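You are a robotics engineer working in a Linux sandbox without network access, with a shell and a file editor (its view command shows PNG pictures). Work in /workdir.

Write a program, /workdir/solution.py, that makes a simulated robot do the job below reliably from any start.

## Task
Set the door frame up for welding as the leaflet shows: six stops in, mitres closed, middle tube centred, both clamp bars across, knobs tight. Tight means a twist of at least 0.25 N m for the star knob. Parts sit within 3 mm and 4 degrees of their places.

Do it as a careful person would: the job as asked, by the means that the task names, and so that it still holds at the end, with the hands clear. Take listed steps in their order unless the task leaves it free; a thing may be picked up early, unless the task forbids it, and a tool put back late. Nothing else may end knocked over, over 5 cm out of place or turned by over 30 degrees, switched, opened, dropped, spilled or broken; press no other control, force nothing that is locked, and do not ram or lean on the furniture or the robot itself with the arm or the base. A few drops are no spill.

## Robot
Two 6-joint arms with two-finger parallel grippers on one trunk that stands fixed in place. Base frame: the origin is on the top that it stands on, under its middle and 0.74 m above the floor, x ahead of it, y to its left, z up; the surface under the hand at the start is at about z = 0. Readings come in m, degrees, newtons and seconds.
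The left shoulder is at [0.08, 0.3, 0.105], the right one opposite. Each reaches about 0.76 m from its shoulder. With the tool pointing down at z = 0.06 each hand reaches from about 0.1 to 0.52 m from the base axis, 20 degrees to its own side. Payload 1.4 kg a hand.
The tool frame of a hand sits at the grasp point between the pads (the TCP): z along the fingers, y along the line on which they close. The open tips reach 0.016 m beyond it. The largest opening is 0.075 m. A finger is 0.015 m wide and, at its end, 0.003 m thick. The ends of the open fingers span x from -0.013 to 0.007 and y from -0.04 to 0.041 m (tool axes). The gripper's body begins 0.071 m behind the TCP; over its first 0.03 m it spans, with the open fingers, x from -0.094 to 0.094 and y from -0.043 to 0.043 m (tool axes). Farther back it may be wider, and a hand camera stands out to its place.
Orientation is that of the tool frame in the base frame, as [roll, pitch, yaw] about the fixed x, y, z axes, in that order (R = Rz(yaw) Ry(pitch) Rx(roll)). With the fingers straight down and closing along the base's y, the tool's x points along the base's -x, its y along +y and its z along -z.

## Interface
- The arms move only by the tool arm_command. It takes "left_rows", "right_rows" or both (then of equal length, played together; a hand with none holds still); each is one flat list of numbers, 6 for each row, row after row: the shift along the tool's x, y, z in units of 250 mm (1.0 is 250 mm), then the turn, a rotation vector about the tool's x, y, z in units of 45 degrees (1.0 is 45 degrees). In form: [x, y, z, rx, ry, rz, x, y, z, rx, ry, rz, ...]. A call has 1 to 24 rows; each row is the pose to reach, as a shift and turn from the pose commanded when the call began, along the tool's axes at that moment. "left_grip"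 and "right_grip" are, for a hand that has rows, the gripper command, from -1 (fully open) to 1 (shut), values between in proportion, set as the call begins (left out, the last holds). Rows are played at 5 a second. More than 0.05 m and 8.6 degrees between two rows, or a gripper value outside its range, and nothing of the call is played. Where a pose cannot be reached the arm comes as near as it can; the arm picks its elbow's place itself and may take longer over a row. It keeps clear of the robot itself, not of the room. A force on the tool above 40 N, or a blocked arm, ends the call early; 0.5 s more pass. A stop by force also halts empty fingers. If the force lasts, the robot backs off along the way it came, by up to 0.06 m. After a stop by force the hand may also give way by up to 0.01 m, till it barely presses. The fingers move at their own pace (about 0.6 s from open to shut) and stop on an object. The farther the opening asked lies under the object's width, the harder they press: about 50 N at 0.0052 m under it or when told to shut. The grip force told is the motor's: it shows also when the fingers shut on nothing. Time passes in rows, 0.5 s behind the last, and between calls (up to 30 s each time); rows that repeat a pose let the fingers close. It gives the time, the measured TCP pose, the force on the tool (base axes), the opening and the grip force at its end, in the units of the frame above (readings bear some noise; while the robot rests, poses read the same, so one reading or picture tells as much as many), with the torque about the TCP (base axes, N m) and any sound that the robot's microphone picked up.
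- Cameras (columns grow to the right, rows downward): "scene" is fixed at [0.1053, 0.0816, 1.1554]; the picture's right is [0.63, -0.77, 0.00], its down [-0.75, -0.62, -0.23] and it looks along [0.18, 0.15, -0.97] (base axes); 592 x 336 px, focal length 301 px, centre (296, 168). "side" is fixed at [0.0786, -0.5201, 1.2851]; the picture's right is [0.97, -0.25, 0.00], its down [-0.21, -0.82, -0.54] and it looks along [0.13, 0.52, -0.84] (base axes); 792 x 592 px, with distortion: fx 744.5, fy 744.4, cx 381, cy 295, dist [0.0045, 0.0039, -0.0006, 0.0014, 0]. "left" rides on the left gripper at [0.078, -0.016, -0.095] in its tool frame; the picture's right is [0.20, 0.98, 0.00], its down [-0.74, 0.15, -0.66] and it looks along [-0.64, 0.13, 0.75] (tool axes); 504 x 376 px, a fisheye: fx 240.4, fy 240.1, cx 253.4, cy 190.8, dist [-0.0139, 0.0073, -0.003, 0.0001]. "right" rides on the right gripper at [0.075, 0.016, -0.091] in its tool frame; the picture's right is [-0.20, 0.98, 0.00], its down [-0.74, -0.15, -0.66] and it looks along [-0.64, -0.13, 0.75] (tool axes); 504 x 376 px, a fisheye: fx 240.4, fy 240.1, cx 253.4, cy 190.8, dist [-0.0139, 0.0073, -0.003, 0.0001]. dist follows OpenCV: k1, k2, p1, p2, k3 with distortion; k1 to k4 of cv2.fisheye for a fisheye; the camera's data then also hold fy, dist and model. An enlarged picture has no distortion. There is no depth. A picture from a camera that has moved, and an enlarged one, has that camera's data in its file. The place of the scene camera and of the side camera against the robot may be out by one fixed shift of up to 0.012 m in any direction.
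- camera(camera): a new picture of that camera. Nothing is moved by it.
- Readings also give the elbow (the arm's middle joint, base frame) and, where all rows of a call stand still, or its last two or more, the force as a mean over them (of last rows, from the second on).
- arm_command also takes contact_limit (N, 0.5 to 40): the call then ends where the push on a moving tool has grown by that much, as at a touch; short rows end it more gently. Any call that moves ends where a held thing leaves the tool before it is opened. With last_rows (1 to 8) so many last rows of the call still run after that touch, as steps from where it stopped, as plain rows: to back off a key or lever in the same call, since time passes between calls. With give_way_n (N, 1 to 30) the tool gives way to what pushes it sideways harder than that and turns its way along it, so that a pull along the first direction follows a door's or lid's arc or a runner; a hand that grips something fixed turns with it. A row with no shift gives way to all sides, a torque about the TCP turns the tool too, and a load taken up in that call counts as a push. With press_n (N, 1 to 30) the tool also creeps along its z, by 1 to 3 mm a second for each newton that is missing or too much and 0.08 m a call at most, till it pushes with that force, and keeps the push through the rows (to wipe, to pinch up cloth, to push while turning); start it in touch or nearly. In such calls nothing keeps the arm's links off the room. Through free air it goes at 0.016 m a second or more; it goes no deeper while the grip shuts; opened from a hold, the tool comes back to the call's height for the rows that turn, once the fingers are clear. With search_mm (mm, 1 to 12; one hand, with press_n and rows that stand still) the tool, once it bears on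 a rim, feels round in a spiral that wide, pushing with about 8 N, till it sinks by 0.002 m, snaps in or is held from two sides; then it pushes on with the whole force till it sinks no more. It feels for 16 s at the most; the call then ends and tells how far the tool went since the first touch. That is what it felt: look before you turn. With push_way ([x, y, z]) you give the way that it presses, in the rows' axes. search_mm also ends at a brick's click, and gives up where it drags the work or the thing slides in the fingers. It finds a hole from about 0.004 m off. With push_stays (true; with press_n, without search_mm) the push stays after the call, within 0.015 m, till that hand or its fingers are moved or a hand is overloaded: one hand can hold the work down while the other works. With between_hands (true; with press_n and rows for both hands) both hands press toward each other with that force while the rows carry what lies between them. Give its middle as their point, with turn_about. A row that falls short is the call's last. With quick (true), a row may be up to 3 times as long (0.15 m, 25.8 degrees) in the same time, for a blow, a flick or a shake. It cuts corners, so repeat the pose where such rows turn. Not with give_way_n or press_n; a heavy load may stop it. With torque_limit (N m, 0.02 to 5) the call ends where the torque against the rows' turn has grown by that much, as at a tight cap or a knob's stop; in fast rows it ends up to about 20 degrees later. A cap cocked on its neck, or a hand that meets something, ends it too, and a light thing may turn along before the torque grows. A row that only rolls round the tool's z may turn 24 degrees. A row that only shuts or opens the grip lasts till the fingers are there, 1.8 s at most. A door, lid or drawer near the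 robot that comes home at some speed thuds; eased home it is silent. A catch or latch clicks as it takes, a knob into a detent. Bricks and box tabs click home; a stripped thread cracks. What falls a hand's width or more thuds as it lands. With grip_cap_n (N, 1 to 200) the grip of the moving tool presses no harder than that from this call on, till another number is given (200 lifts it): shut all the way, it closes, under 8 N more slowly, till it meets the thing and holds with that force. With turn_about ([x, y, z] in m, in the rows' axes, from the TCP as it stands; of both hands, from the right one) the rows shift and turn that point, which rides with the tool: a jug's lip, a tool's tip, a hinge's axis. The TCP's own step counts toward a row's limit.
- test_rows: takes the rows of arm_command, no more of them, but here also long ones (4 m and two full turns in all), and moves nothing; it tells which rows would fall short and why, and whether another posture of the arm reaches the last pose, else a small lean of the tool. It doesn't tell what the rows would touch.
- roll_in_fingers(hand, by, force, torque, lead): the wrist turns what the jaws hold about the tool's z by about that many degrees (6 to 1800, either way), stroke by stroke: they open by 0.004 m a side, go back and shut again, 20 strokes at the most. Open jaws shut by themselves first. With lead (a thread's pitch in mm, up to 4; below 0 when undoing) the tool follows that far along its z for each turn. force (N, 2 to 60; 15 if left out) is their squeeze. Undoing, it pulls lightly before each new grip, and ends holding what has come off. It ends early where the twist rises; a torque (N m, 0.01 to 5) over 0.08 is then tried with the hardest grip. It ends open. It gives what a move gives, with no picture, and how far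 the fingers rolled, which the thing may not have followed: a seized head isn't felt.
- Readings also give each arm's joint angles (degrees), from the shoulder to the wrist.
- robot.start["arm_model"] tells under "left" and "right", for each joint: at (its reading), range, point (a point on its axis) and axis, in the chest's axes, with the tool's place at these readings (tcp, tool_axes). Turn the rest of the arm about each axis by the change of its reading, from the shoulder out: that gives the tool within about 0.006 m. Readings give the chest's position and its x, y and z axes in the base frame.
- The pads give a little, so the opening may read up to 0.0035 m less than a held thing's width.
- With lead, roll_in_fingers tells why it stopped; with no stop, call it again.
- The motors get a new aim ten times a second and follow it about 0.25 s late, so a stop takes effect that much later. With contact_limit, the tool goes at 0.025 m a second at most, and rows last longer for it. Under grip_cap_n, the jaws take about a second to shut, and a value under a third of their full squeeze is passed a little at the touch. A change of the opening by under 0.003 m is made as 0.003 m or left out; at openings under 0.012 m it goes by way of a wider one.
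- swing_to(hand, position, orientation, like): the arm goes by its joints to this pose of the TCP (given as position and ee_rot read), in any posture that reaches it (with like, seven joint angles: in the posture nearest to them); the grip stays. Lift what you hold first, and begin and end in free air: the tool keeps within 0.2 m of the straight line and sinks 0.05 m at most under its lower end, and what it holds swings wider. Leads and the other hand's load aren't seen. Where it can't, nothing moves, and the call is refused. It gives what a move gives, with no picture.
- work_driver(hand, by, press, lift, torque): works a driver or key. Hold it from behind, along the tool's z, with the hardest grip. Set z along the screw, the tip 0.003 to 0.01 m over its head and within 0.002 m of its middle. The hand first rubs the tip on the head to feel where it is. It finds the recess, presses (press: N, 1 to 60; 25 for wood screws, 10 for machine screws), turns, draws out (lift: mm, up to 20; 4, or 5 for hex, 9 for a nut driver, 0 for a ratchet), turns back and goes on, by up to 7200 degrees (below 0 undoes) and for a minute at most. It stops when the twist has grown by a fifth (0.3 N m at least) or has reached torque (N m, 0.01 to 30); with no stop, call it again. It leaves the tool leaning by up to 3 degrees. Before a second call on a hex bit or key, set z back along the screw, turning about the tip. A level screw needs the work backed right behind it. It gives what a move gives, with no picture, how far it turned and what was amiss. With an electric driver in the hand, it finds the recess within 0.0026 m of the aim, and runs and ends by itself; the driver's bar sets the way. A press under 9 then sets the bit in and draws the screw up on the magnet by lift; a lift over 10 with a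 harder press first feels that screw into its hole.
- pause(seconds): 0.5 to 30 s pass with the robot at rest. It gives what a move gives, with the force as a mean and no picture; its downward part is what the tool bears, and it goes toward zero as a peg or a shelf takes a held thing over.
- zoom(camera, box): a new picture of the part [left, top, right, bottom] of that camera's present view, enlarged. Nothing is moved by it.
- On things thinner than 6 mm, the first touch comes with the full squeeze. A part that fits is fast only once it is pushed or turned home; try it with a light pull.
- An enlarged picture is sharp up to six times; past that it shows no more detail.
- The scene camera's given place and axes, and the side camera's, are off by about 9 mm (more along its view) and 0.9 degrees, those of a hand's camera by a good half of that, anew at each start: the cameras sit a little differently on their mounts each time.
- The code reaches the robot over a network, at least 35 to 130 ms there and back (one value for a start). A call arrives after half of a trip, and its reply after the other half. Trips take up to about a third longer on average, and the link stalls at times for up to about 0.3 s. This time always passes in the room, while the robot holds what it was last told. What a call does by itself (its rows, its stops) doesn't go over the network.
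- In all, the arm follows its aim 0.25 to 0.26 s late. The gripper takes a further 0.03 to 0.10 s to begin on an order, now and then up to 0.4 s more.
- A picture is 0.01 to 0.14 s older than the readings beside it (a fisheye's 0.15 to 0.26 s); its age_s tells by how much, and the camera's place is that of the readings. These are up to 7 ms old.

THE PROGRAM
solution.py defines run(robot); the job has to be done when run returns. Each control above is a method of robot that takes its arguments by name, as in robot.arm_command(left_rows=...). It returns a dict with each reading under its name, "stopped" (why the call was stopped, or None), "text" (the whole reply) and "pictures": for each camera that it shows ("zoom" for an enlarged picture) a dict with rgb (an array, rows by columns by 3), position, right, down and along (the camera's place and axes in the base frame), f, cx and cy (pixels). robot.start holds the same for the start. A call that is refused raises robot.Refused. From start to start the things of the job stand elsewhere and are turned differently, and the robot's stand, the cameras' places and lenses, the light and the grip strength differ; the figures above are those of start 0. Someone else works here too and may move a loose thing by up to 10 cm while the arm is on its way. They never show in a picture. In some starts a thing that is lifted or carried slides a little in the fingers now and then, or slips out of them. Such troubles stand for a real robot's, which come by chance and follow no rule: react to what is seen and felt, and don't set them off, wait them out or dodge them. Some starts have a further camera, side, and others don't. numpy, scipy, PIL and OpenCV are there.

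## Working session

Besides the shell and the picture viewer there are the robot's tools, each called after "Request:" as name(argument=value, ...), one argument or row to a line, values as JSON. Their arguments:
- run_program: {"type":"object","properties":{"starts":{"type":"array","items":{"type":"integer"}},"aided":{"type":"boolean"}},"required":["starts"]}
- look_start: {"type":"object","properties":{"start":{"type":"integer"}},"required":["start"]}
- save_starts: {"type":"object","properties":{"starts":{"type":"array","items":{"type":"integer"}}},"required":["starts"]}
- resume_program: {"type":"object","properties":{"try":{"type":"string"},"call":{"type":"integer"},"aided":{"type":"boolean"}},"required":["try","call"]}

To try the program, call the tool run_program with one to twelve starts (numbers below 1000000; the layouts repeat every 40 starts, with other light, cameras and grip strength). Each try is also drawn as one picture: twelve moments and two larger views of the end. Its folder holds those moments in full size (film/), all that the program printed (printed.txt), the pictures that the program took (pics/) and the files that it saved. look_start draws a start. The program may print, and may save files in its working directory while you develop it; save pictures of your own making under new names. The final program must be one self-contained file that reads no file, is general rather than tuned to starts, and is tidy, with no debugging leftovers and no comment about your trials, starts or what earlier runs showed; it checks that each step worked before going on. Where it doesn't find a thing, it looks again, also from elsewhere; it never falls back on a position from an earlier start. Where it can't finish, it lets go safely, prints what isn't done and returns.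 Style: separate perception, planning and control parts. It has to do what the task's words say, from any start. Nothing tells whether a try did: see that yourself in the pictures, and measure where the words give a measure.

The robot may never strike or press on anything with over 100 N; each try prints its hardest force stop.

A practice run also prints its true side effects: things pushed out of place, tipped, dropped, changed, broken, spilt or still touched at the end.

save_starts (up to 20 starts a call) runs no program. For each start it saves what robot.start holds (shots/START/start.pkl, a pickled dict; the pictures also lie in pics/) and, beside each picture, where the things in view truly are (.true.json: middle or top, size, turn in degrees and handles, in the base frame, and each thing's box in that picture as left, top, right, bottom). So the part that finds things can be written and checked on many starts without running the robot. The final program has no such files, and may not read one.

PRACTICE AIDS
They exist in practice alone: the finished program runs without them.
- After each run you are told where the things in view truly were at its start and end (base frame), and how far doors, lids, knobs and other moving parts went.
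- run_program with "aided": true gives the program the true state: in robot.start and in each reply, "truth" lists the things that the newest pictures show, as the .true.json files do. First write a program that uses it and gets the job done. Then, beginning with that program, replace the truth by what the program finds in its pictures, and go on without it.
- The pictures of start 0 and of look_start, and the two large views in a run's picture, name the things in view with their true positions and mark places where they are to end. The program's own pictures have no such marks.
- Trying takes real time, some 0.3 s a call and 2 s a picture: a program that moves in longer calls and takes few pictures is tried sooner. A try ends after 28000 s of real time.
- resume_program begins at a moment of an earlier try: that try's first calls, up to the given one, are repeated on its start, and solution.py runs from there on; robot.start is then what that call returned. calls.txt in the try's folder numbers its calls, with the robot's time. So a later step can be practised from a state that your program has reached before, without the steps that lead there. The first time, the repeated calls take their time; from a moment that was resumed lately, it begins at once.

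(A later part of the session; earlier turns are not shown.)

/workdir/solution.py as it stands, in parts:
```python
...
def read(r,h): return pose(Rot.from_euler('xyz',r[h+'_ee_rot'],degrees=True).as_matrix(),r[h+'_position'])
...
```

View /workdir/tmp/a.png

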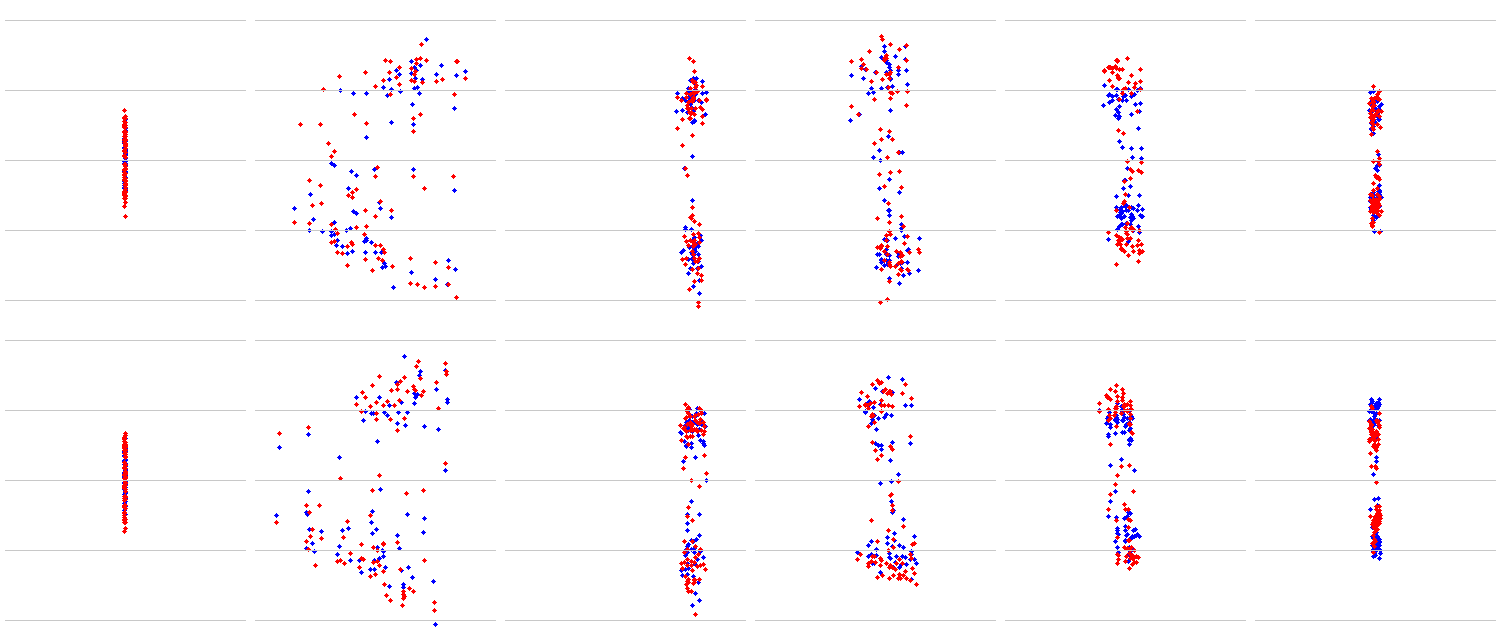

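```bash
cd /workdir; mkdir -p src; cat > src/00_head.py <<'E'
"""Sets a door frame up on a welding plate: stops, frame tubes, middle tube, clamp bars, knobs.

Lengths are in metres, joint angles in degrees, poses are 4 x 4 matrices in the base frame.
The parts of this file: geometry, models of the things and of the robot, perception,
planning, control, and the job that puts them to use.
"""
import itertools

import cv2
import numpy as np
from scipy.spatial.transform import Rotation

MM = 0.001
X, Y, Z = np.eye(3)


class Trouble(Exception):
    """A step did not work; the job looks again and tries anew."""


# ======================================================================================
# Geometry
# ======================================================================================

def pose(position=(0, 0, 0), rotation=np.eye(3)):
    """Pose, or stack of poses, from positions and rotation matrices."""
    position = np.asarray(position, float)
    out = np.zeros(np.broadcast_shapes(position.shape[:-1], rotation.shape[:-2]) + (4, 4))
    out[..., :3, :3], out[..., :3, 3], out[..., 3, 3] = rotation, position, 1
    return out


def turn(axis, degrees):
    """Pose, or stack of poses, that turns about a unit axis through the origin."""
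    angle = np.radians(np.asarray(degrees, float))[..., None, None]
    cross = np.cross(np.eye(3), axis)
    return pose(rotation=np.eye(3) + np.sin(angle) * cross + (1 - np.cos(angle)) * cross @ cross)


def inverse(T):
    back = np.swapaxes(T[..., :3, :3], -1, -2)
    return pose(-(back @ T[..., :3, 3:])[..., 0], back)


def apply(T, points):
    """Points (n x 3) carried by a pose, or by each of a stack of poses."""
    return points @ np.swapaxes(T[..., :3, :3], -1, -2) + T[..., None, :3, 3]


def small_move(step):
    """Pose from a shift and a rotation vector in radians."""
    return pose(step[:3], cv2.Rodrigues(np.array(step[3:6], float))[0])


def as_step(T):
    """Shift and rotation vector of a pose, or of a stack of poses."""
    return np.concatenate([T[..., :3, 3], Rotation.from_matrix(T[..., :3, :3]).as_rotvec()], -1)


def raised(T, height):
    return pose(np.multiply.outer(height, Z)) @ T


def norm(vectors):
    return np.linalg.norm(vectors, axis=-1)


def unit(vectors):
    return vectors / (norm(vectors)[..., None] + 1e-12)


def heading(vector):
    return np.degrees(np.arctan2(vector[..., 1], vector[..., 0]))


def angle_between(a, b):
    return np.degrees(np.arccos(np.clip((unit(a) * unit(b)).sum(-1), -1, 1)))


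def ring(radius, count=32):
    angle = np.arange(count) * 2 * np.pi / count
    return radius * np.stack([np.cos(angle), np.sin(angle)], 1)


def at_height(outline, z):
    outline = np.asarray(outline, float)
    return np.concatenate([outline, np.full(outline.shape[:-1] + (1,), z)], -1)


def lattice(*ranges):
    """All combinations of the given values, one to a row."""
    return np.stack(np.meshgrid(*ranges, indexing='ij'), -1).reshape(-1, len(ranges)).astype(float)


E
cat > src/20_kin.py <<'E'
# ======================================================================================
# Model of the robot
# ======================================================================================

HANDS = {'left': -1, 'right': 1}            # the arms are mirror images
SHOULDER_OUT, SHOULDER_UP = 0.02, 0.105
UPPER_ARM, FOREARM, WRIST = 0.26403, 0.25224, 0.074
ELBOW_BEND = 13.762
WRIST_TO_TCP = np.array([0.044, 0, 0.1663])
JOINT_MIN = np.array([-148, -88, 2, -88, 2, -118.0])
JOINT_MAX = np.array([173, 118, 175, 88, 178, 118.0])
PARKED = np.array([-135, 20, 75, 75, 90, 0.0])
TOOL_DOWN = turn(Y, 180)
FULL_OPENING = 0.075
FINGER_TIP = 0.016
# Height along the tool's z, the finger's back edge in x and its thickness there.
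FINGER_PROFILE = np.array([[16, -7, 3], [0, -21, 5.5], [-13, -33, 8], [-30, -51, 15],
                           [-42, -66, 21], [-55, -98, 27], [-70, -98, 30]]) * MM
FINGER_FRONT = 0.007


def arm_foot(hand):
    return np.array([0.06, -0.3 * HANDS[hand], 0])


def arm_points(hand, q):
    """Shoulder, elbow, wrist and wrist roll joint for joint angles q."""
    azimuth = np.radians(HANDS[hand] * q[..., 0])
    out = np.stack([np.cos(azimuth), np.sin(azimuth), 0 * azimuth], -1)
    points = [arm_foot(hand) + SHOULDER_OUT * out + SHOULDER_UP * Z]
    pitches = np.radians(np.cumsum(q[..., 1:4], -1) - [0, ELBOW_BEND, 0])
    for i, length in enumerate((UPPER_ARM, FOREARM, WRIST)):
        pitch = pitches[..., i, None]
        points.append(points[-1] + length * (np.sin(pitch) * out + np.cos(pitch) * Z))
    return points


def tool_pose(hand, q):
    side = HANDS[hand]
    axes = (turn(Z, side * q[..., 0]) @ turn(Y, q[..., 1:4].sum(-1))
            @ turn(X, side * (q[..., 4] - 90)) @ turn(Z, side * q[..., 5]))
    return pose(arm_points(hand, q)[-1]) @ axes @ pose(WRIST_TO_TCP)


def joint_angles(hand, T):
    """Joint angles with the elbow up for tool poses T; not a number where out of reach."""
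    side = HANDS[hand]
    wrist = T[..., :3, 3] - T[..., :3, :3] @ WRIST_TO_TCP - arm_foot(hand) - SHOULDER_UP * Z
    azimuth = heading(wrist)
    M = turn(Z, -azimuth) @ T
    pitch = np.arctan2(M[..., 0, 2], M[..., 2, 2]) % (2 * np.pi)
    out = norm(wrist[..., :2]) - SHOULDER_OUT - WRIST * np.sin(pitch)
    up = wrist[..., 2] - WRIST * np.cos(pitch)
    cosine = (out ** 2 + up ** 2 - UPPER_ARM ** 2 - FOREARM ** 2) / (2 * UPPER_ARM * FOREARM)
    bend = np.arccos(np.where(abs(cosine) < 1, cosine, np.nan))
    shoulder = np.degrees(np.arctan2(out, up) - np.arctan2(FOREARM * np.sin(bend), UPPER_ARM + FOREARM * cosine))
    elbow = np.degrees(bend) + ELBOW_BEND
    sideways = np.degrees(np.arcsin(np.clip(M[..., 1, 2], -1, 1)))
    roll = np.degrees(np.arctan2(M[..., 1, 0], M[..., 1, 1]))
    return np.stack([side * azimuth, shoulder, elbow, np.degrees(pitch) - shoulder - elbow,
                     90 - side * sideways, side * roll], -1)


def joint_room(q):
    """Degrees left to the nearest joint limit or to the stretched elbow; negative if out of reach."""
    low = np.maximum(JOINT_MIN, [-180, -30, ELBOW_BEND + 14, -180, 0, -180])
    return np.nan_to_num(np.minimum(q - low, JOINT_MAX - q).min(-1), nan=-99)


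def jacobian(hand, q, point):
    """Shift (m) and turn (degrees) of a point that rides with the tool, per degree of each joint."""
    T = tool_pose(hand, q)
    moved = tool_pose(hand, q + 0.01 * np.eye(6)) @ inverse(T)
    shift = apply(moved, point[None])[:, 0] - point
    return np.concatenate([shift, np.degrees(as_step(moved)[:, 3:])], 1).T / 0.01


E
cat > src/50_control.py <<'E'
# ======================================================================================
# Control
# ======================================================================================

class Arm:
    """Drives one arm by its joints and makes up for their friction, backlash and zero errors.

    A joint trails its command by a lag that depends on the way it last moved, and the link
    trails the motor by the backlash. Joint angles in and out of this class are the true ones.
    """
    LAG = np.array([[-0.42, -1.25, -1.40, -1.35, -1.0, -0.75], [0.42, 1.15, 0.90, 1.30, 1.0, 0.75]])
    BACKLASH = np.array([0.21, 0.06, 0.02, 0.12, 0.14, 0.07])
    BREAKAWAY = np.array([0.25, 0.35, 0.30, 0.35, 0.30, 0.25])   # what a pulse needs beyond the lag
    REST = 0.75                                                 # share of the lag kept at rest
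    ROW_SHIFT, ROW_TURN = 0.042, np.radians(7.8)

    def __init__(self, robot, hand):
        self.robot, self.hand = robot, hand
        self.zero = np.zeros(6)             # true minus read joint angles
        self.mount = None                   # the camera in the tool frame
        self.lag = self.LAG.copy()
        self.breakaway = np.tile(self.BREAKAWAY, (2, 1))
        self.way = np.ones(6)
        self.opening = FULL_OPENING
        self._take(robot.start)
        self.command = None

    # ---- state

    def _take(self, reply):
        rotation = Rotation.from_euler('xyz', reply[self.hand + '_ee_rot'], degrees=True).as_matrix()
        self.read_pose = pose(reply[self.hand + '_position'], rotation)
        self.read = joint_angles(self.hand, self.read_pose)
        if not np.isfinite(self.read).all():
            self.read = np.delete(np.array(reply[self.hand + '_joint angles'], float), 2)
        self.width = reply[self.hand + '_width']
        self.force = np.array(reply[self.hand + '_force'])
        self.reply = reply

    @property
    def q(self):
        return self.read + self.zero - self.BACKLASH * self.way

    @property
    def tool(self):
        return tool_pose(self.hand, self.q)

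    def _load(self, q):
        """How the friction scales with the posture: the shoulder's grows with the reach."""
        scale = np.ones(6)
        scale[1] = 0.5 + 0.66 * np.sin(np.radians(q[1])) + 0.35 * np.sin(np.radians(q[1] + q[2] - ELBOW_BEND))
        return np.maximum(scale, 0.5)

    def _lag(self, q, way):
        return np.where(way > 0, self.lag[1], self.lag[0]) * self._load(q)

    def _command_for(self, q, way, share=1.0):
        return q - self.zero + self.BACKLASH * way + share * self._lag(q, way)

    # ---- calls

    def anchor(self):
        """Gives the arm an absolute command, from which the relative rows count. Needs free air."""
        q = np.clip(self.read, JOINT_MIN + 1, JOINT_MAX - 1)
        T = tool_pose(self.hand, q)
        self._take(self.robot.swing_to(
            hand=self.hand, position=T[:3, 3].tolist(), like=np.insert(q, 2, 0).tolist(),
            orientation=Rotation.from_matrix(T[:3, :3]).as_euler('xyz', degrees=True).tolist()))
        self.command = q

    def _play(self, commands, **options):
        """Plays joint commands as rows, split where a row or a call would be too long."""
        joints = [self.command]
        for q in np.clip(commands, JOINT_MIN + 0.3, JOINT_MAX - 0.3):
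            for count in itertools.count(1):
                between = np.linspace(joints[-1], q, count + 1)
                T = tool_pose(self.hand, between)
                steps = as_step(inverse(T[:-1]) @ T[1:])
                if norm(steps[:, :3]).max() < self.ROW_SHIFT and norm(steps[:, 3:]).max() < self.ROW_TURN:
                    break
            joints += list(between[1:])
        joints = np.array(joints[1:])
        for batch in np.array_split(joints, -(-len(joints) // 18)):
            steps = as_step(inverse(tool_pose(self.hand, self.command)) @ tool_pose(self.hand, batch))
            rows = steps / np.repeat([0.25, np.pi / 4], 3)
            self._take(self.robot.arm_command(**{self.hand + '_rows': rows.ravel().tolist()}, **options))
            self.command = batch[-1]
            if self.reply['stopped']:
                self.command = self.read.copy()
                raise Stopped(self.reply['stopped'])

    # ---- moves

    def follow(self, path, free=True):
        """Moves through joint angles; in free air the joints' lags are learnt from the outcome."""
        last, command, commands = self.q, self.command, []
        for q in path:
            moving = abs(q - last) > 0.08
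            self.way = np.where(moving, np.sign(q - last), self.way)
            if not commands:
                commands.append(np.where(moving, self._command_for(last, self.way, self.REST), command))
            command = np.where(moving, self._command_for(q, self.way), command)
            commands.append(command)
            travel, last = abs(q - last), np.where(moving, q, last)
        self._play(commands + [command])
        if free:
            seen = (self.command - self.read) / self._load(self.read)
            for joint in np.flatnonzero(travel > 0.6):
                side = int(self.way[joint] > 0)
                usual = self.LAG[side, joint]
                self.lag[side, joint] += 0.3 * (np.clip(seen[joint], usual - 0.8, usual + 0.8) - self.lag[side, joint])

    def nudge(self, change):
        """Moves joints by fractions of a degree: a short pulse breaks each loose, friction stops it."""
        before, moving = self.q, change != 0
        self.way = np.where(moving, np.sign(change), self.way)
        side, joints = (self.way > 0).astype(int), np.arange(6)
        rest = np.where(moving, self._command_for(before, self.way, self.REST), self.command)
        pulse = self._command_for(before + 1.2 * change, self.way) + self.way * self.breakaway[side, joints]
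        after = self._command_for(before + change, self.way, self.REST)
        self._play([rest, np.where(moving, pulse, rest), np.where(moving, after, rest)])
        short = (change - (self.q - before)) * self.way
        self.breakaway[side, joints] += moving * np.clip(0.6 * short, -0.15, 0.15)
        self.breakaway = np.clip(self.breakaway, -0.3, 1.2)

    def settle(self, target, point=None, shift=0.5 * MM, lean=0.5, spin=0.3, rounds=14):
        """Brings the tool to a pose, judged at a point that rides with it. Tells whether it got there."""
        point = target[:3, 3] if point is None else point
        scale = np.array([shift, shift, 2 * shift, lean, lean, spin])
        for _ in range(rounds):
            wanted = target @ inverse(self.tool)
            here = apply(inverse(wanted), point[None])[0]
            error = np.r_[point - here, np.degrees(as_step(wanted)[3:])] / scale
            if max(norm(error[:2]), abs(error[2]), norm(error[3:5]), abs(error[5])) < 1:
                return True
            self.nudge(fewest_joints(jacobian(self.hand, self.q, here) / scale[:, None], error))
        return False

    def set_opening(self, opening, rows=3, **options):
        self.opening = float(np.clip(opening, 0, FULL_OPENING))
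        self._play([self.command] * rows, **{self.hand + '_grip': 1 - 2 * self.opening / FULL_OPENING}, **options)


class Stopped(Trouble):
    """The robot ended a move early."""


def fewest_joints(J, error):
    """Joint changes that take most of an error away, using no more joints than pays."""
    best = (np.inf, None)
    for used in itertools.product((False, True), repeat=6):
        part = J * used
        change = np.linalg.solve(part.T @ part + 0.5 * np.eye(6), part.T @ error)
        cost = ((error - part @ change) ** 2).sum() + 0.25 * sum(used) + 0.5 * change @ change
        if any(used) and cost < best[0]:
            best = (cost, change)
    return best[1]


E
cat > dev/e6.py <<'E'
def run(robot):
    import pickle
    out=open('o.txt','w');np.set_printoptions(linewidth=200,suppress=True,precision=2)
    rng=np.random.default_rng(0);h='left'
    a=Arm(robot,h);a.anchor();n=[0];log=[]
    nudge=a.nudge
    def nd(c):
        q=a.q;w=a.way.copy();b=a.breakaway.copy();nudge(c);n[0]+=1;log.append((c,a.q-q,w,b))
    a.nudge=nd
    for i in range(24):
        p=[rng.uniform(.26,.42),rng.uniform(.02,.4),.09]
        T=pose(p)@turn(Z,rng.uniform(-90,70))@TOOL_DOWN
        q=joint_angles(h,T);qh=joint_angles(h,raised(T,.03))
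        if min(joint_room(q),joint_room(qh))<3: continue
        a.follow([qh]);a.follow([q]);e0=(a.tool[:3,3]-T[:3,3])*1e3;n[0]=0
        okk=a.settle(T);e1=(a.tool[:3,3]-T[:3,3])*1e3
        res=[]
        for d in (.006,.020):
            J=jacobian(h,a.q,a.tool[:3,3]);w=np.array([np.cos(np.radians(-a.q[0])),np.sin(np.radians(-a.q[0])),0])
            q=a.q.copy()
            for it in range(3):
                e=T[:3,3]-d*Z-tool_pose(h,q)[:3,3];q[2:4]+=np.linalg.lstsq(J[:3,2:4],e,rcond=None)[0]
            a.follow([q]);res.append((a.tool[:3,3]-T[:3,3]+d*Z)*1e3)
        print(i,e0,okk,n[0],e1,'down',*res,file=out)
    print(a.lag,a.breakaway,file=out)
    pickle.dump(log,open('n.pkl','wb'))
E
cat src/00* src/20* src/50* dev/e6.py > solution.py
```

```text
(no output)
```

Request:
run_program(
  starts=[7],
)

```text
start 7: the program crashed; ended at 132 s after 94 calls; force stops 1, the hardest at 40 N; side effects: none; picture: runs/011_start7/film.png
truly, at the start (base frame, m): round stop middle [0.21, -0.083, 0.021], turned -18.0 degrees; round stop middle [0.188, -0.292, 0.021], turned -99.0 degrees; round stop middle [0.492, 0.097, 0.021], turned -87.0 degrees; round stop middle [0.167, 0.114, 0.021], turned 26.0 degrees; round stop middle [0.588, -0.147, 0.021], turned -105.0 degrees; round stop middle [0.313, -0.256, 0.021], turned 99.0 degrees; long frame tube middle [0.556, 0.528, 0.01], turned 70.0 degrees; long frame tube middle [0.417, 0.494, 0.01], turned -88.0 degrees; short frame tube middle [0.327, 0.453, 0.01], turned -57.0 degrees; short frame tube middle [0.156, 0.423, 0.01], turned 162.0 degrees; middle tube middle [0.312, 0.647, 0.01], turned 142.0 degrees; clamp bar middle [0.458, -0.073, 0.006], turned 81.0 degrees; clamp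 bar middle [0.448, -0.305, 0.006], turned -69.0 degrees; star knob middle [0.084, -0.086, 0.015], turned -86.0 degrees; star knob middle [0.448, -0.208, 0.015], turned 110.0 degrees
truly, at the end (base frame, m): round stop middle [0.21, -0.083, 0.021], turned -18.0 degrees; round stop middle [0.188, -0.292, 0.021], turned -99.0 degrees; round stop middle [0.492, 0.097, 0.021], turned -87.0 degrees; round stop middle [0.167, 0.114, 0.021], turned 26.0 degrees; round stop middle [0.588, -0.147, 0.021], turned -105.0 degrees; round stop middle [0.313, -0.256, 0.021], turned 99.0 degrees; long frame tube middle [0.556, 0.528, 0.01], turned 70.0 degrees; long frame tube middle [0.417, 0.494, 0.01], turned -88.0 degrees; short frame tube middle [0.327, 0.453, 0.01], turned -57.0 degrees; short frame tube middle [0.156, 0.423, 0.01], turned 162.0 degrees; middle tube middle [0.312, 0.647, 0.01], turned 142.0 degrees; clamp bar middle [0.458, -0.073, 0.006], turned 81.0 degrees; clamp bar middle [0.448, -0.305, 0.006], turned -69.0 degrees; star knob middle [0.084, -0.086, 0.015], turned -86.0 degrees; star knob middle [0.448, -0.208, 0.015], turned 110.0 degrees; door frame leaflet middle [0.661, 0.109, 0.133], turned -95.0 degrees
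Traceback (most recent call last):
  File "solution.py", line 353, in run
    a.follow([q]);res.append((a.tool[:3,3]-T[:3,3]+d*Z)*1e3)
    ~~~~~~~~^^^^^
  File "solution.py", line 276, in follow
    self._play(commands + [command])
    ~~~~~~~~~~^^^^^^^^^^^^^^^^^^^^^^
  File "solution.py", line 261, in _play
    raise Stopped(self.reply['stopped'])
<run_path>.Stopped: stopped in row 3 (left hand): the force on the tool passed its limit at 40 N (the readings are from after the stop); the commanded pose is now the measured one
```

```bash
cd /workdir; cat $(ls -d runs/* | tail -1)/o.txt
```

```text
0 [ 0.6  -2.26 -5.13] True 3 [ 0.34 -0.14 -0.  ] down [ 0.67 -0.25  1.27] [-0.24  0.16  0.07]
1 [-2.77 -0.96  0.17] True 6 [ 0.22 -0.14 -0.53] down [ 1.03  0.36 -0.23] [ 0.05 -0.03 -0.14]
2 [ 0.05  0.03 -2.25] True 1 [ 0.41  0.13 -0.63] down [1.51 0.33 1.66] [-1.1   0.22 -1.34]
3 [-0.79  1.86 -2.77] True 3 [ 0.23 -0.03  0.26] down [ 0.31  0.4  -0.76] [-0.1   0.21  0.03]
5 [-0.99  0.41 -0.94] True 4 [0.1  0.18 0.38] down [1.11 0.32 1.36] [-1.67  0.22 -1.75]
6 [ 0.19  0.86 -1.18] True 9 [-0.36  0.09 -0.49] down [-0.24 -0.68  0.38] [-3.22  1.23  2.08]
7 [-1.3  -0.57  0.1 ] True 7 [-0.11 -0.01  0.08] down [ 0.79 -0.36 -0.3 ] [ 0.71 -0.36 -0.21]
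8 [-1.49 -0.15 -1.08] True 2 [-0.03 -0.37  0.7 ] down [ 0.91 -0.4   1.01] [ 0.13 -0.3  -0.49]
9 [-0.53 -0.54 -1.71] True 3 [ 0.01 -0.05  0.03] down [ 1.98 -0.26 -0.63] [ 1.17 -0.16  0.37]
10 [-1.25  1.39 -5.09] True 4 [ 0.32 -0.26  0.11] down [ 0.63 -0.09  1.45] [-0.85  0.29 -1.16]
```

View /workdir/runs/011_start7/film.png

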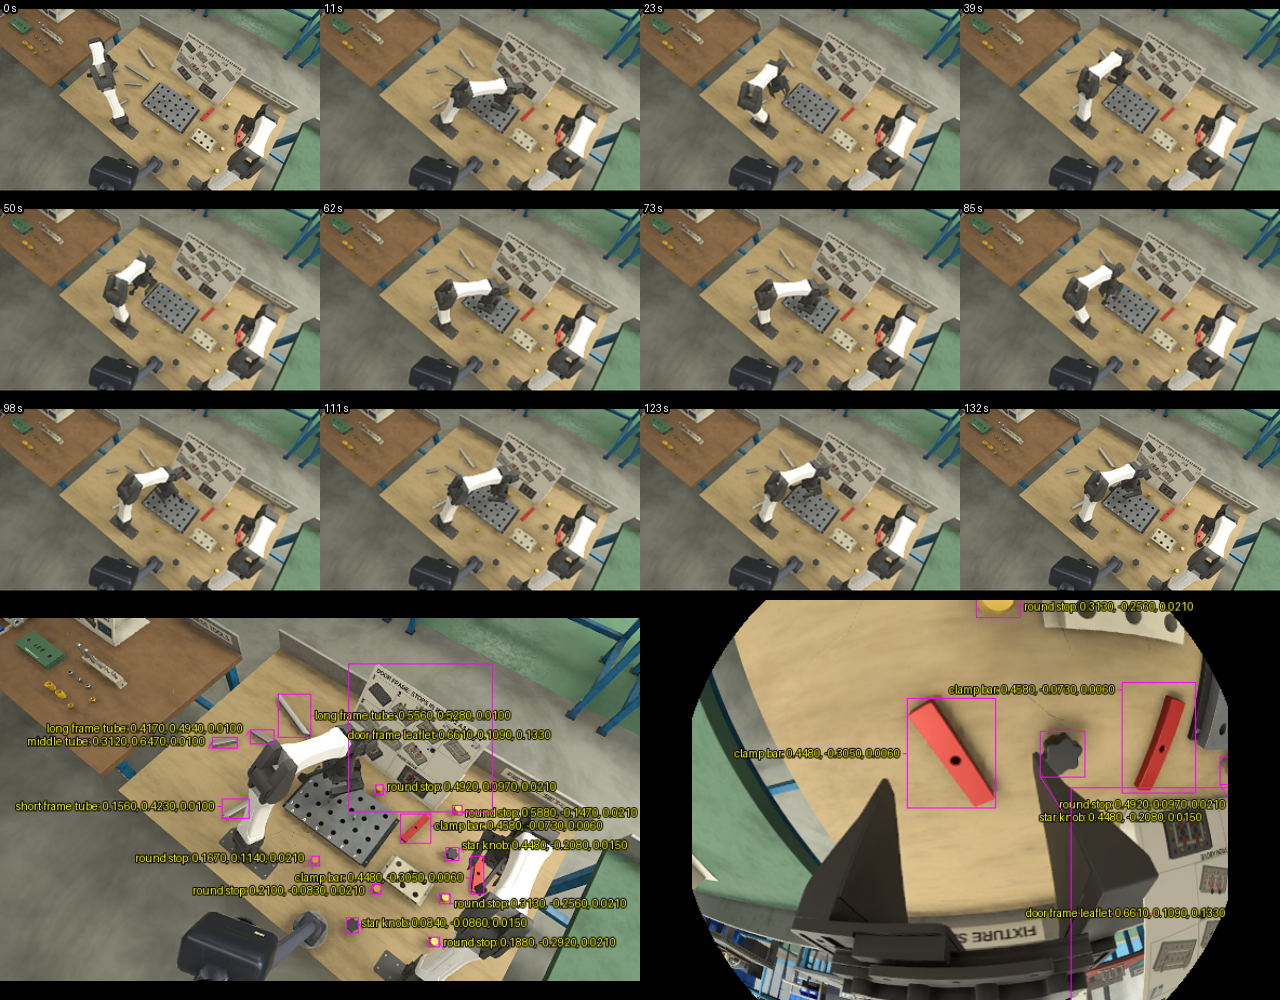

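```bash
cd /workdir; cat > src/10_things.py <<'E'
# ======================================================================================
# Models of the things
# ======================================================================================

# The plate's frame lies in the middle of its top: x from row 1 to row 4, y from column F to A.
PLATE_TOP = 0.026
PITCH = 0.05
HOLE_RADIUS, HOLE_CHAMFER = 8.15 * MM, 1.0 * MM
HOLE_NAMES = [column + row for column in 'ABCDEF' for row in '1234']
HOLES = at_height(lattice(2.5 - np.arange(6), np.arange(4) - 1.5)[:, ::-1] * PITCH, 0)


E
cat > src/30_view.py <<'E'
# ======================================================================================
# Perception
# ======================================================================================

class View:
    """A picture with its camera. The pose's x is the picture's right, y its down, z its view."""

    def __init__(self, picture, camera=None):
        self.picture, self.rgb = picture, picture['rgb']
        axes = np.stack([picture['right'], picture['down'], picture['along']], 1)
        self.given = pose(picture['position'], Rotation.from_matrix(axes).as_matrix())
        self.camera = self.given if camera is None else camera
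        self.focal = np.array([picture['f'], picture.get('fy', picture['f'])])
        self.centre = np.array([picture['cx'], picture['cy']]) - 0.5
        self.size = np.array(self.rgb.shape[1::-1])
        self.fisheye = picture['dist'] if picture.get('model') == 'fisheye' else None

    @property
    def eye(self):
        return self.camera[:3, 3]

    def _bend(self, angle):
        return np.polyval(np.r_[self.fisheye[::-1], 1], angle ** 2)

    def pixels(self, points):
        local = (points - self.eye) @ self.camera[:3, :3]
        if self.fisheye is None:
            flat = local[..., :2] / np.maximum(local[..., 2:], 1e-3)
        else:
            angle = np.arctan2(norm(local[..., :2]), local[..., 2])
            flat = unit(local[..., :2]) * (angle * self._bend(angle))[..., None]
        return self.centre + self.focal * flat

    def rays(self, pixels):
        flat = (np.asarray(pixels, float) - self.centre) / self.focal
        if self.fisheye is None:
            return unit(at_height(flat, 1)) @ self.camera[:3, :3].T
        angle = norm(flat)
        for _ in range(3):
            angle = norm(flat) / self._bend(angle)
        local = np.concatenate([unit(flat) * np.sin(angle)[..., None], np.cos(angle)[..., None]], -1)
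        return local @ self.camera[:3, :3].T

    def on_level(self, pixels, z):
        """Where the pixels' rays meet the level z."""
        rays = self.rays(pixels)
        return self.eye + rays * ((z - self.eye[2]) / np.minimum(rays[..., 2:], -1e-3))

    def shows(self, pixels, border=2):
        return ((pixels >= border) & (pixels <= self.size - 1 - border)).all(-1)

    def pixel_size(self, points):
        return norm(points - self.eye) / self.focal[0]


def sample(image, pixels):
    """Image values at pixels (rows x columns x 2)."""
    pixels = pixels.astype(np.float32)
    return cv2.remap(image, pixels[..., 0], pixels[..., 1], cv2.INTER_LINEAR, borderMode=cv2.BORDER_REPLICATE)


def robust_solve(residuals, count, prior, scale, rounds=6):
    """Gauss-Newton fit of count unknowns that plays down residuals over scale; prior holds each one's spread."""
    x, prior = np.zeros(count), np.asarray(prior, float)
    for index in range(rounds):
        r = residuals(x)
        if index < 3:
            J = np.stack([(residuals(x + step) - r) for step in np.diag(prior * 1e-3)], 1) * 1e3
        weight = 1 / (1 + (r / (scale * (4 if index == 0 else 1))) ** 2)
        x = x - prior * np.linalg.solve(J.T @ (J * weight[:, None]) + np.eye(count), J.T @ (weight * r) + x / prior)
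    return x, residuals(x)


E
cat > src/32_plate.py <<'E'
# ---- the plate

def dark_spots(view, z):
    """Pixels at the middles of dark round spots that have the size of a plate hole on the level z."""
    light = cv2.GaussianBlur(view.rgb.max(2).astype(np.float32), (0, 0), 0.8)
    span = int(0.03 * view.focal[0] / max(view.eye[2] - z, 0.1)) | 1
    around = cv2.morphologyEx(light, cv2.MORPH_CLOSE, np.ones((span, span), np.uint8))
    outlines, _ = cv2.findContours((light < 0.5 * around).astype(np.uint8), cv2.RETR_LIST, cv2.CHAIN_APPROX_NONE)
    spots = []
    for outline in (o[:, 0] for o in outlines if len(o) >= 10):
        points = view.on_level(outline, z)
        middle = (points.min(0) + points.max(0)) / 2
        radius = norm(points - middle)
        if 4.5 * MM < radius.mean() < 11 * MM and radius.std() < 0.17 * radius.mean() and view.shows(outline).all():
            spots.append(view.pixels(middle))
    return np.array(spots).reshape(-1, 2)


def nearest_holes(points, plate):
    distance = norm(points[:, None, :2] - apply(plate, HOLES)[:, :2])
    return distance.argmin(1), distance.min(1)


def find_plate(view):
    """The plate's pose from its grid of holes in a picture of the whole top, or None."""
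    points = view.on_level(dark_spots(view, PLATE_TOP), PLATE_TOP)
    gaps = points[:, None] - points
    best, found = 13, None
    for i, j in np.argwhere(abs(norm(gaps) - PITCH) < 2.5 * MM)[::3]:
        local = apply(inverse(pose(points[i]) @ turn(Z, heading(gaps[i, j]))), points)[:, :2] / PITCH
        on_grid = (norm(local - local.round()) < 0.2) & (norm(local) < 6)
        if on_grid.sum() <= best:
            continue
        for quarter, hole in itertools.product((0, 90), HOLES):
            yaw = (heading(gaps[i, j]) + quarter + 90) % 180 - 90
            plate = pose(points[i]) @ turn(Z, yaw) @ pose(-hole)
            count = (nearest_holes(points[on_grid], plate)[1] < 8 * MM).sum()
            if count > best:
                best, found = count, plate
    if found is None:
        return None
    holes, distance = nearest_holes(points, found)
    near = distance < 8 * MM

    def moved(x):
        return found @ small_move([x[0], x[1], 0, 0, 0, x[2]])

    x, _ = robust_solve(lambda x: (apply(moved(x), HOLES[holes[near]]) - points[near]).ravel() / MM, 3, [0.1] * 3, 2)
    return moved(x)


def match_holes(view, plate):
    """Turns and shifts a hand camera that may be several degrees out until the holes it sees fit the plate."""
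    spots, start = dark_spots(view, PLATE_TOP), view.camera
    points = view.on_level(spots, PLATE_TOP)
    near = nearest_holes(points, plate)[1] < 0.04
    spots, points, holes = spots[near], points[near], apply(plate, HOLES)
    best, found = 7, None
    for seed in np.argsort(norm(points - view.eye))[:3]:
        for hole in holes[norm(holes - points[seed]) < 0.055]:
            camera = view.camera = pose(hole - points[seed]) @ start
            for reach, tolerance in ((0.08, 0.016), (0.13, 0.012), (0.5, 0.008), (0.5, 0.004)):
                seen = view.on_level(spots, PLATE_TOP)
                index, distance = nearest_holes(seen, plate)
                good = (distance < tolerance) & (norm(seen - hole) < reach)

                def misses(x):
                    view.camera = camera @ small_move(x)
                    return (view.pixels(holes[index[good]]) - spots[good]).ravel()

                robust_solve(misses, 6, [0.01] * 3 + [0.06] * 3, 3, rounds=3)
                camera = view.camera
            score = good.sum() - 20 * norm(camera[:3, 3] - start[:3, 3])
            if score > best:
                best, found = score, camera
    view.camera = start if found is None else found
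    return found is not None


def hole_rims(view, plate):
    """Pixels on the dark rims of the holes that are in plain sight, and the hole of each."""
    light = cv2.GaussianBlur(view.rgb.mean(2).astype(np.float32), (0, 0), 0.6)
    spokes, radii = at_height(ring(1, 20), 0), np.linspace(4 * MM, 12.5 * MM, 35)
    local = HOLES[:, None, None] + spokes[:, None] * radii[:, None] - HOLE_CHAMFER * Z
    pixels = view.pixels(apply(plate, local.reshape(-1, 3))).reshape(-1, len(radii), 2)
    profile = sample(light, pixels)
    inside, outside = profile[:, :4].mean(1), profile[:, -4:].mean(1)
    level = inside + 0.3 * (outside - inside)
    beyond = np.maximum((profile > level[:, None]).argmax(1), 1)
    rows = np.arange(len(profile))
    low, high = profile[rows, beyond - 1], profile[rows, beyond]
    share = np.clip((level - low) / (high - low + 1e-6), 0, 1)[:, None]
    rims = pixels[rows, beyond - 1] * (1 - share) + pixels[rows, beyond] * share
    hole = rows // len(spokes)
    good = (outside > 2 * inside + 8) & view.shows(pixels).all(1)
    plain = np.bincount(hole, good) >= 0.65 * len(spokes)
    plain &= angle_between(view.eye - apply(plate, HOLES), Z) < 68
    good &= plain[hole]
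    return rims[good], hole[good]


def align_on_plate(view, plate, shift=4 * MM, swing=0.8):
    """Corrects a view's camera, good to about a quarter hole, by the holes' rims. Returns how many holes took part."""
    for _ in range(2):
        rims, hole = hole_rims(view, plate)
        if len(set(hole)) < 3:
            return 0
        start, middles = view.camera, apply(plate, HOLES)[hole]
        size = view.pixel_size(middles)

        def misses(x):
            view.camera = start @ small_move(x)
            inner = norm((view.on_level(rims, PLATE_TOP - HOLE_CHAMFER) - middles)[:, :2]) - HOLE_RADIUS
            outer = norm((view.on_level(rims, PLATE_TOP) - middles)[:, :2]) - HOLE_RADIUS - HOLE_CHAMFER
            return (np.maximum(inner, outer) / size - x[6]) / 0.5

        _, left = robust_solve(misses, 7, [shift] * 3 + [np.radians(swing)] * 3 + [1], 0.6, rounds=8)
    view.rim_fit = (len(set(hole)), np.median(abs(left)) * 0.5, _[6])
    return int((np.bincount(hole, abs(left) < 1.5) >= 10).sum())


def calibrate(arms, sightings, plate):
    """Fits the joints' zeros, the hand cameras' mounts and the plate's pose to what the hands saw of it.

    A sighting holds the hand, its joint angles before calibration, the camera's mount as given,
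    and the camera's pose in the plate's frame.
    """
    zero_spread, mount_spread = [1.2, 0.5, 0.5, 2, 2.5, 2.5], [4 * MM] * 3 + [np.radians(0.4)] * 3
    groups = [[np.array(column) for column in zip(*(s[1:] for s in sightings if s[0] == arm.hand))] for arm in arms]

    def unpack(x):
        return plate @ small_move([x[0], x[1], 0, 0, 0, x[2]]), x[3:].reshape(-1, 2, 6)

    def misses(x):
        moved, settings = unpack(x)
        out = []
        for arm, (q, mount, seen), (zero, offset) in zip(arms, groups, settings):
            tool = tool_pose(arm.hand, q + zero)
            error = inverse(tool) @ moved @ seen @ inverse(mount @ small_move(offset)) @ pose(0.05 * Z)
            out.append((as_step(pose(-0.05 * Z) @ error) / np.repeat([0.7 * MM, np.radians(0.17)], 3)).ravel())
        return np.concatenate(out)

    spread = [0.03, 0.03, 0.03] + (zero_spread + mount_spread) * len(arms)
    x, left = robust_solve(misses, len(spread), spread, 2.5, rounds=10)
    plate, settings = unpack(x)
    for arm, (_, mount, _), (zero, offset) in zip(arms, groups, settings):
        arm.zero = zero
        arm.mount = mount[0] @ small_move(as_step(inverse(mount[0]) @ mount).mean(0)) @ small_move(offset)
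    return plate, np.median(abs(left))


E
cat > dev/e7.py <<'E'
def zoom(robot,cam,view,points,pad=0):
    px=view.pixels(points);lo=np.clip(px.min(0)-pad,0,view.size-8);hi=np.clip(px.max(0)+pad,lo+8,view.size)
    return robot.zoom(camera=cam,box=[*map(float,lo),*map(float,hi)])['pictures']['zoom']
def mosaic(robot,cam,k=3):
    base=View(robot.camera(camera=cam)['pictures'][cam]);w,h=base.size
    big=cv2.resize(base.rgb,None,fx=k,fy=k,interpolation=cv2.INTER_CUBIC);tiles=[]
    for i,j in itertools.product(range(k),repeat=2):
        tiles.append(robot.zoom(camera=cam,box=[float(v) for v in(w*i/k,h*j/k,w*(i+1)/k,h*(j+1)/k)])['pictures']['zoom'])
    return base.picture,tiles
def run(robot):
    import pickle
    out=open('o.txt','w');np.set_printoptions(linewidth=200,suppress=True,precision=2)
    arms=[Arm(robot,h) for h in HANDS];D=dict(truth=robot.start['truth'],close=[],cal=[])
    for a in arms:
        a.anchor();q=a.q.copy();q[1:]=PARKED[1:];a.follow([q,PARKED])
    D['scene']=mosaic(robot,'scene')
    r=robot.camera(camera='side');D['side']=r['pictures']['side'];D['truth2']=r['truth']
    base=View(D['scene'][0])
    plate=find_plate(View(zoom(robot,'scene',base,at_height([[.2,-.45],[.5,.45],[.2,.45],[.5,-.45]],.02))))
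    print(plate[:3,3],heading(plate[:3,0]),file=out)
    S=[];rng=np.random.default_rng(0)
    for a in arms:
        h=a.hand;eye=View(robot.start['pictures'][h]);M=inverse(pose(robot.start[h+'_position'],Rotation.from_euler('xyz',robot.start[h+'_ee_rot'],degrees=True).as_matrix()))@eye.given
        n=4000
        q=np.stack([rng.uniform(-40,70,n),rng.uniform(0,55,n),rng.uniform(40,110,n),rng.uniform(35,84,n),rng.uniform(62,118,n),rng.uniform(-100,100,n)],1)
        T=tool_pose(h,q);C=T@M;aim=plate[:3,3]-C[:,:3,3]
        good=(T[:,2,3]>.115)&(T[:,2,3]<.2)&(T[:,0,3]<.45)&(T[:,0,3]>.2)&(angle_between(T[:,:3,2],-Z)<35)&(angle_between(aim,(C@turn(X,15))[:,:3,2])<24)
        d=norm(aim);good&=d<max(.27,np.sort(d[good])[min(good.sum()-1,25)])
        q=q[good];pick=[0]
        for i in range(9): pick.append(norm((q[:,None]-q[pick])/[1,1,1,1,.7,2]).min(1).argmax())
        q=q[pick];q=q[np.argsort(q[:,5])]
        u=PARKED.copy();u[0]=0;a.follow([u])
        for k in q:
            a.follow([k]);eye.camera=a.read_pose@M
            p=zoom(robot,h,eye,apply(plate,HOLES),12);v=View(p)
            m=match_holes(v,plate);c=align_on_plate(v,plate,.02,5) if m else 0
            D['cal'].append((h,a.q,inverse(a.read_pose)@v.given,p))
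            print(h,k,m,c,np.array(getattr(v,'rim_fit',0)),file=out)
            if c>=8:S.append((h,a.q,inverse(a.read_pose)@v.given,inverse(plate)@v.camera))
        a.follow([u,PARKED]);a.eye=eye;a.M=M
    plate,e=calibrate(arms,S,plate);D['plate']=plate
    print(plate[:3,3]*1e3,heading(plate[:3,0]),e,[(a.zero,(a.mount-a.M)[:3,3]*1e3) for a in arms],file=out)
    things={(t['name'],tuple(t['centre'])):t for t in D['truth']+D['truth2'] if 'leaflet' not in t['name']}
    for a in arms:
        h=a.hand;u=PARKED.copy();u[0]=0;a.follow([u])
        for t in sorted(things.values(),key=lambda t:t['centre'][1]):
            c=np.array(t['centre'])
            if (c[1]>0)!=(h=='left'):continue
            az=heading(c-arm_foot(h))
            T=np.array([pose([c[0],c[1],.085])@turn(Z,az)@turn(Y,-l)@turn(Z,y)@TOOL_DOWN for l in(0,15,30,40) for y in rng.uniform(-90,90,6)])
            q=joint_angles(h,T);g=joint_room(q)>3
            if not g.any() or norm((c-arm_foot(h))[:2])<.17:continue
            q=q[g][0];v=u.copy();v[0]=q[0];v[5]=q[5];w=u.copy();w[0]=a.q[0];w[5]=a.q[5]
            a.follow([w,v,q]);a.eye.camera=a.tool@a.mount
            R=max(t['size'])/2+.02
            p=zoom(robot,h,a.eye,c+at_height(ring(R,12),0))
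            D['close'].append(dict(h=h,t=t,tool=a.tool,cam=a.eye.camera,pic=p,wide=robot.camera(camera=h)['pictures'][h]))
        w=u.copy();w[0]=a.q[0];a.follow([w,PARKED])
    pickle.dump(D,open('d.pkl','wb'))
E
cat src/*.py dev/e7.py > solution.py
```

```text
(no output)
```

Request:
run_program(
  starts=[1,28],
  aided=true,
)

```text
start 1: the program ran to its end; ended at 164 s after 113 calls; force stops 0; side effects: none; picture: runs/012_start1/film.png
truly, at the start (base frame, m): round stop middle [0.183, -0.385, 0.021], turned 55.0 degrees; round stop middle [0.177, -0.251, 0.021], turned 174.0 degrees; round stop middle [0.19, -0.206, 0.021], turned -176.0 degrees; round stop middle [0.316, -0.148, 0.012], turned 1.0 degrees; round stop middle [0.182, 0.116, 0.021], turned -107.0 degrees; round stop middle [0.376, -0.376, 0.021], turned 94.0 degrees; long frame tube middle [0.467, 0.415, 0.01], turned 74.0 degrees; long frame tube middle [0.392, 0.377, 0.01], turned -88.0 degrees; short frame tube middle [0.33, 0.32, 0.01], turned -90.0 degrees; short frame tube middle [0.156, 0.213, 0.01], turned 56.0 degrees; middle tube middle [0.227, 0.479, 0.01], turned -97.0 degrees; clamp bar middle [0.454, -0.161, 0.006], turned 116.0 degrees; clamp bar middle [0.43, -0.257, 0.006], turned -107.0 degrees; star knob middle [0.518, -0.343, 0.015], turned -55.0 degrees; star knob middle [0.446, -0.348, 0.015], turned -135.0 degrees; door frame leaflet middle [0.67, 0.0, 0.133], turned -90.0 degrees
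truly, at the end (base frame, m): round stop middle [0.183, -0.385, 0.021], turned 55.0 degrees; round stop middle [0.177, -0.251, 0.021], turned 174.0 degrees; round stop middle [0.19, -0.206, 0.021], turned -176.0 degrees; round stop middle [0.316, -0.148, 0.012], turned 1.0 degrees; round stop middle [0.209, 0.054, 0.012], turned -156.0 degrees; round stop middle [0.376, -0.376, 0.021], turned 94.0 degrees; long frame tube middle [0.467, 0.415, 0.01], turned 74.0 degrees; long frame tube middle [0.392, 0.377, 0.01], turned -88.0 degrees; short frame tube middle [0.33, 0.32, 0.01], turned -90.0 degrees; short frame tube middle [0.156, 0.213, 0.01], turned 56.0 degrees; middle tube middle [0.227, 0.479, 0.01], turned -97.0 degrees; clamp bar middle [0.454, -0.161, 0.006], turned 116.0 degrees; clamp bar middle [0.43, -0.257, 0.006], turned -107.0 degrees; star knob middle [0.518, -0.343, 0.015], turned -55.0 degrees; star knob middle [0.446, -0.348, 0.015], turned -135.0 degrees

start 28: the program ran to its end; ended at 196 s after 122 calls; force stops 0; side effects: none; picture: runs/012_start28/film.png
truly, at the start (base frame, m): round stop middle [0.12, -0.482, 0.021], turned -79.0 degrees; round stop middle [0.234, -0.513, 0.021], turned 44.0 degrees; round stop middle [0.208, -0.291, 0.021], turned 55.0 degrees; round stop middle [0.053, -0.517, 0.021], turned -13.0 degrees; round stop middle [0.201, -0.371, 0.021], turned 162.0 degrees; round stop middle [0.267, -0.689, 0.021], turned 146.0 degrees; long frame tube middle [0.504, 0.117, 0.01], turned -98.0 degrees; long frame tube middle [0.402, 0.098, 0.01], turned -86.0 degrees; short frame tube middle [0.31, 0.028, 0.01], turned -68.0 degrees; short frame tube middle [0.147, -0.079, 0.01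], turned -141.0 degrees; middle tube middle [0.254, 0.183, 0.01], turned 9.0 degrees; clamp bar middle [0.504, -0.447, 0.006], turned -14.0 degrees; clamp bar middle [0.559, -0.554, 0.006], turned -94.0 degrees; star knob middle [0.434, -0.538, 0.015], turned 156.0 degrees; star knob middle [0.638, -0.639, 0.015], turned 25.0 degrees
truly, at the end (base frame, m): round stop middle [0.12, -0.482, 0.021], turned -79.0 degrees; round stop middle [0.234, -0.513, 0.021], turned 44.0 degrees; round stop middle [0.208, -0.291, 0.021], turned 55.0 degrees; round stop middle [0.053, -0.517, 0.021], turned -13.0 degrees; round stop middle [0.201, -0.371, 0.021], turned 162.0 degrees; round stop middle [0.199, -0.686, 0.012], turned 87.0 degrees; long frame tube middle [0.504, 0.117, 0.01], turned -98.0 degrees; long frame tube middle [0.402, 0.098, 0.01], turned -86.0 degrees; short frame tube middle [0.31, 0.028, 0.01], turned -68.0 degrees; short frame tube middle [0.147, -0.079, 0.01], turned -141.0 degrees; middle tube middle [0.254, 0.183, 0.01], turned 9.0 degrees; clamp bar middle [0.504, -0.447, 0.006], turned -14.0 degrees; clamp bar middle [0.559, -0.554, 0.006], turned -94.0 degrees; star knob middle [0.434, -0.538, 0.015], turned 156.0 degrees; star knob middle [0.638, -0.639, 0.015], turned 25.0 degrees
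```

```bash
cd /workdir; for d in $(ls -d runs/* | tail -2); do cat $d/o.txt; done
```

```text
[0.34 0.04 0.03] -1.1357611962079373
left [ 36.7   21.38  78.82  67.67  69.37 -97.8 ] True 21 [21.    0.18 -0.47]
left [ 52.35   3.97 106.41  52.11 110.81 -93.83] True 21 [21.    0.15 -0.41]
left [ 55.98  33.1   57.92  79.85 101.33 -90.86] True 22 [22.    0.12 -0.34]
left [ 33.89  33.96  59.21  79.55  67.48 -48.09] True 19 [19.    0.16 -0.47]
left [ 64.86  20.4   83.21  68.96 103.52 -39.08] True 16 [16.    0.12 -0.43]
left [ 33.56   3.18 100.87  55.13  88.19  -8.68] True 22 [22.    0.18 -0.59]
left [ 47.69  42.88  46.7   83.79 103.06   0.52] True 20 [20.    0.18 -0.42]
left [ 60.4   24.9   74.2   73.99 104.04  45.63] True 24 [24.    0.19 -0.86]
left [14.74 11.19 94.86 77.3  66.78 46.84] True 22 [22.    0.13 -0.36]
left [42.76 13.8  93.24 58.48 84.24 69.95] True 19 [19.    0.19 -0.73]
right [ 59.57  18.51  86.98  53.31  83.53 -97.01] True 21 [21.    0.18 -0.41]
right [ 64.35  19.84  83.41  62.53 116.03 -52.38] True 23 [23.    0.19 -0.6 ]
right [ 51.62   3.23 104.15  41.6   92.57  -9.  ] True 23 [23.    0.2  -0.79]
right [ 57.14  23.95  67.5   78.39 115.32   7.39] True 21 [21.    0.16 -0.61]
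right [49.72 35.3  53.13 78.57 95.47 29.62] True 23 [23.    0.19 -0.52]
right [ 57.88   8.72  94.48  53.79 112.9   48.7 ] True 24 [24.    0.17 -0.71]
right [25.22 21.86 88.53 52.9  64.59 62.94] True 23 [23.    0.15 -0.35]
right [49.77 11.84 98.14 43.34 86.97 68.65] True 20 [20.    0.18 -0.7 ]
right [37.31 23.88 71.4  68.   86.81 81.25] True 23 [23.    0.13 -0.31]
right [26.58 34.94 59.2  81.9  64.32 99.1 ] True 22 [22.    0.12 -0.33]
[356.97  48.64  26.  ] -0.5782557973256041 1.4278943121498862 [(array([ 1.11,  0.77, -0.08, -1.91,  2.52, -3.02]), array([-1.59, -2.13, -8.11])), (array([-0.21,  0.91, -0.22, -0.78,  1.6 ,  1.14]), array([-1.73, -1.29, -5.61]))]
[ 0.35 -0.28  0.03] -0.43714810270201465
left [ 60.91  40.36  42.88  82.15 102.25 -90.86] True 17 [17.    0.14 -0.52]
left [ 54.84   8.92  99.57  37.7   87.24 -59.37] True 11 [11.    0.2  -0.77]
left [ 67.27  18.11  77.42  64.03 102.81 -53.79] True 19 [19.    0.15 -0.56]
left [ 54.95  17.53  88.22  51.89  63.44 -26.26] True 8 [ 8.    0.14 -0.68]
left [ 69.83  36.41  43.12  67.99  97.92 -19.96] True 23 [23.    0.19 -0.52]
left [46.58 24.   67.34 68.91 70.7   7.76] True 20 [20.    0.16 -0.63]
left [50.4  40.37 41.97 81.7  67.25 25.92] True 21 [21.    0.15 -0.51]
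left [64.61 26.19 66.09 69.92 92.47 30.08] True 16 [16.    0.19 -0.71]
left [69.89 40.41 44.32 69.66 95.28 83.78] True 22 [22.    0.17 -0.64]
left [44.82 46.24 43.18 62.78 67.84 85.8 ] True 23 [23.    0.09 -0.24]
right [-14.29   9.98  90.29  82.93  70.82 -82.24] True 22 [22.    0.18 -0.5 ]
right [ 26.48   8.97  99.99  74.79 106.36 -72.09] True 16 [16.    0.13 -0.17]
right [  2.77   5.22  86.39  74.38  89.53 -31.39] True 20 [20.    0.14 -0.27]
right [-28.73   7.71  95.16  79.27  62.82 -28.84] True 23 [23.    0.15 -0.47]
right [ 20.12  18.    82.92  78.78 116.16 -16.48] True 21 [21.    0.09 -0.17]
right [ 36.4    0.32 105.43  72.11 114.03  28.82] True 18 [18.    0.13 -0.41]
right [ 2.43  0.36 87.71 83.93 98.4  40.21] True 19 [19.   0.1 -0.2]
right [-20.25   8.47  91.92  73.31  64.06  62.41] True 23 [23.    0.1  -0.19]
right [ 13.2   21.08  77.88  82.06 112.6   74.35] True 17 [17.    0.12 -0.33]
right [  9.78   2.63 102.25  74.92  87.5   91.89] True 16 [16.    0.13 -0.32]
[ 331.12 -258.79   26.  ] -0.5741524028266324 1.6969219588089774 [(array([ 1.02,  1.53,  0.4 ,  1.74, -0.37, -0.11]), array([-7.  , -0.25, -1.58])), (array([-0.56,  1.37,  0.45,  2.37,  1.15, -0.14]), array([-0.76,  6.69, -3.64]))]
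```

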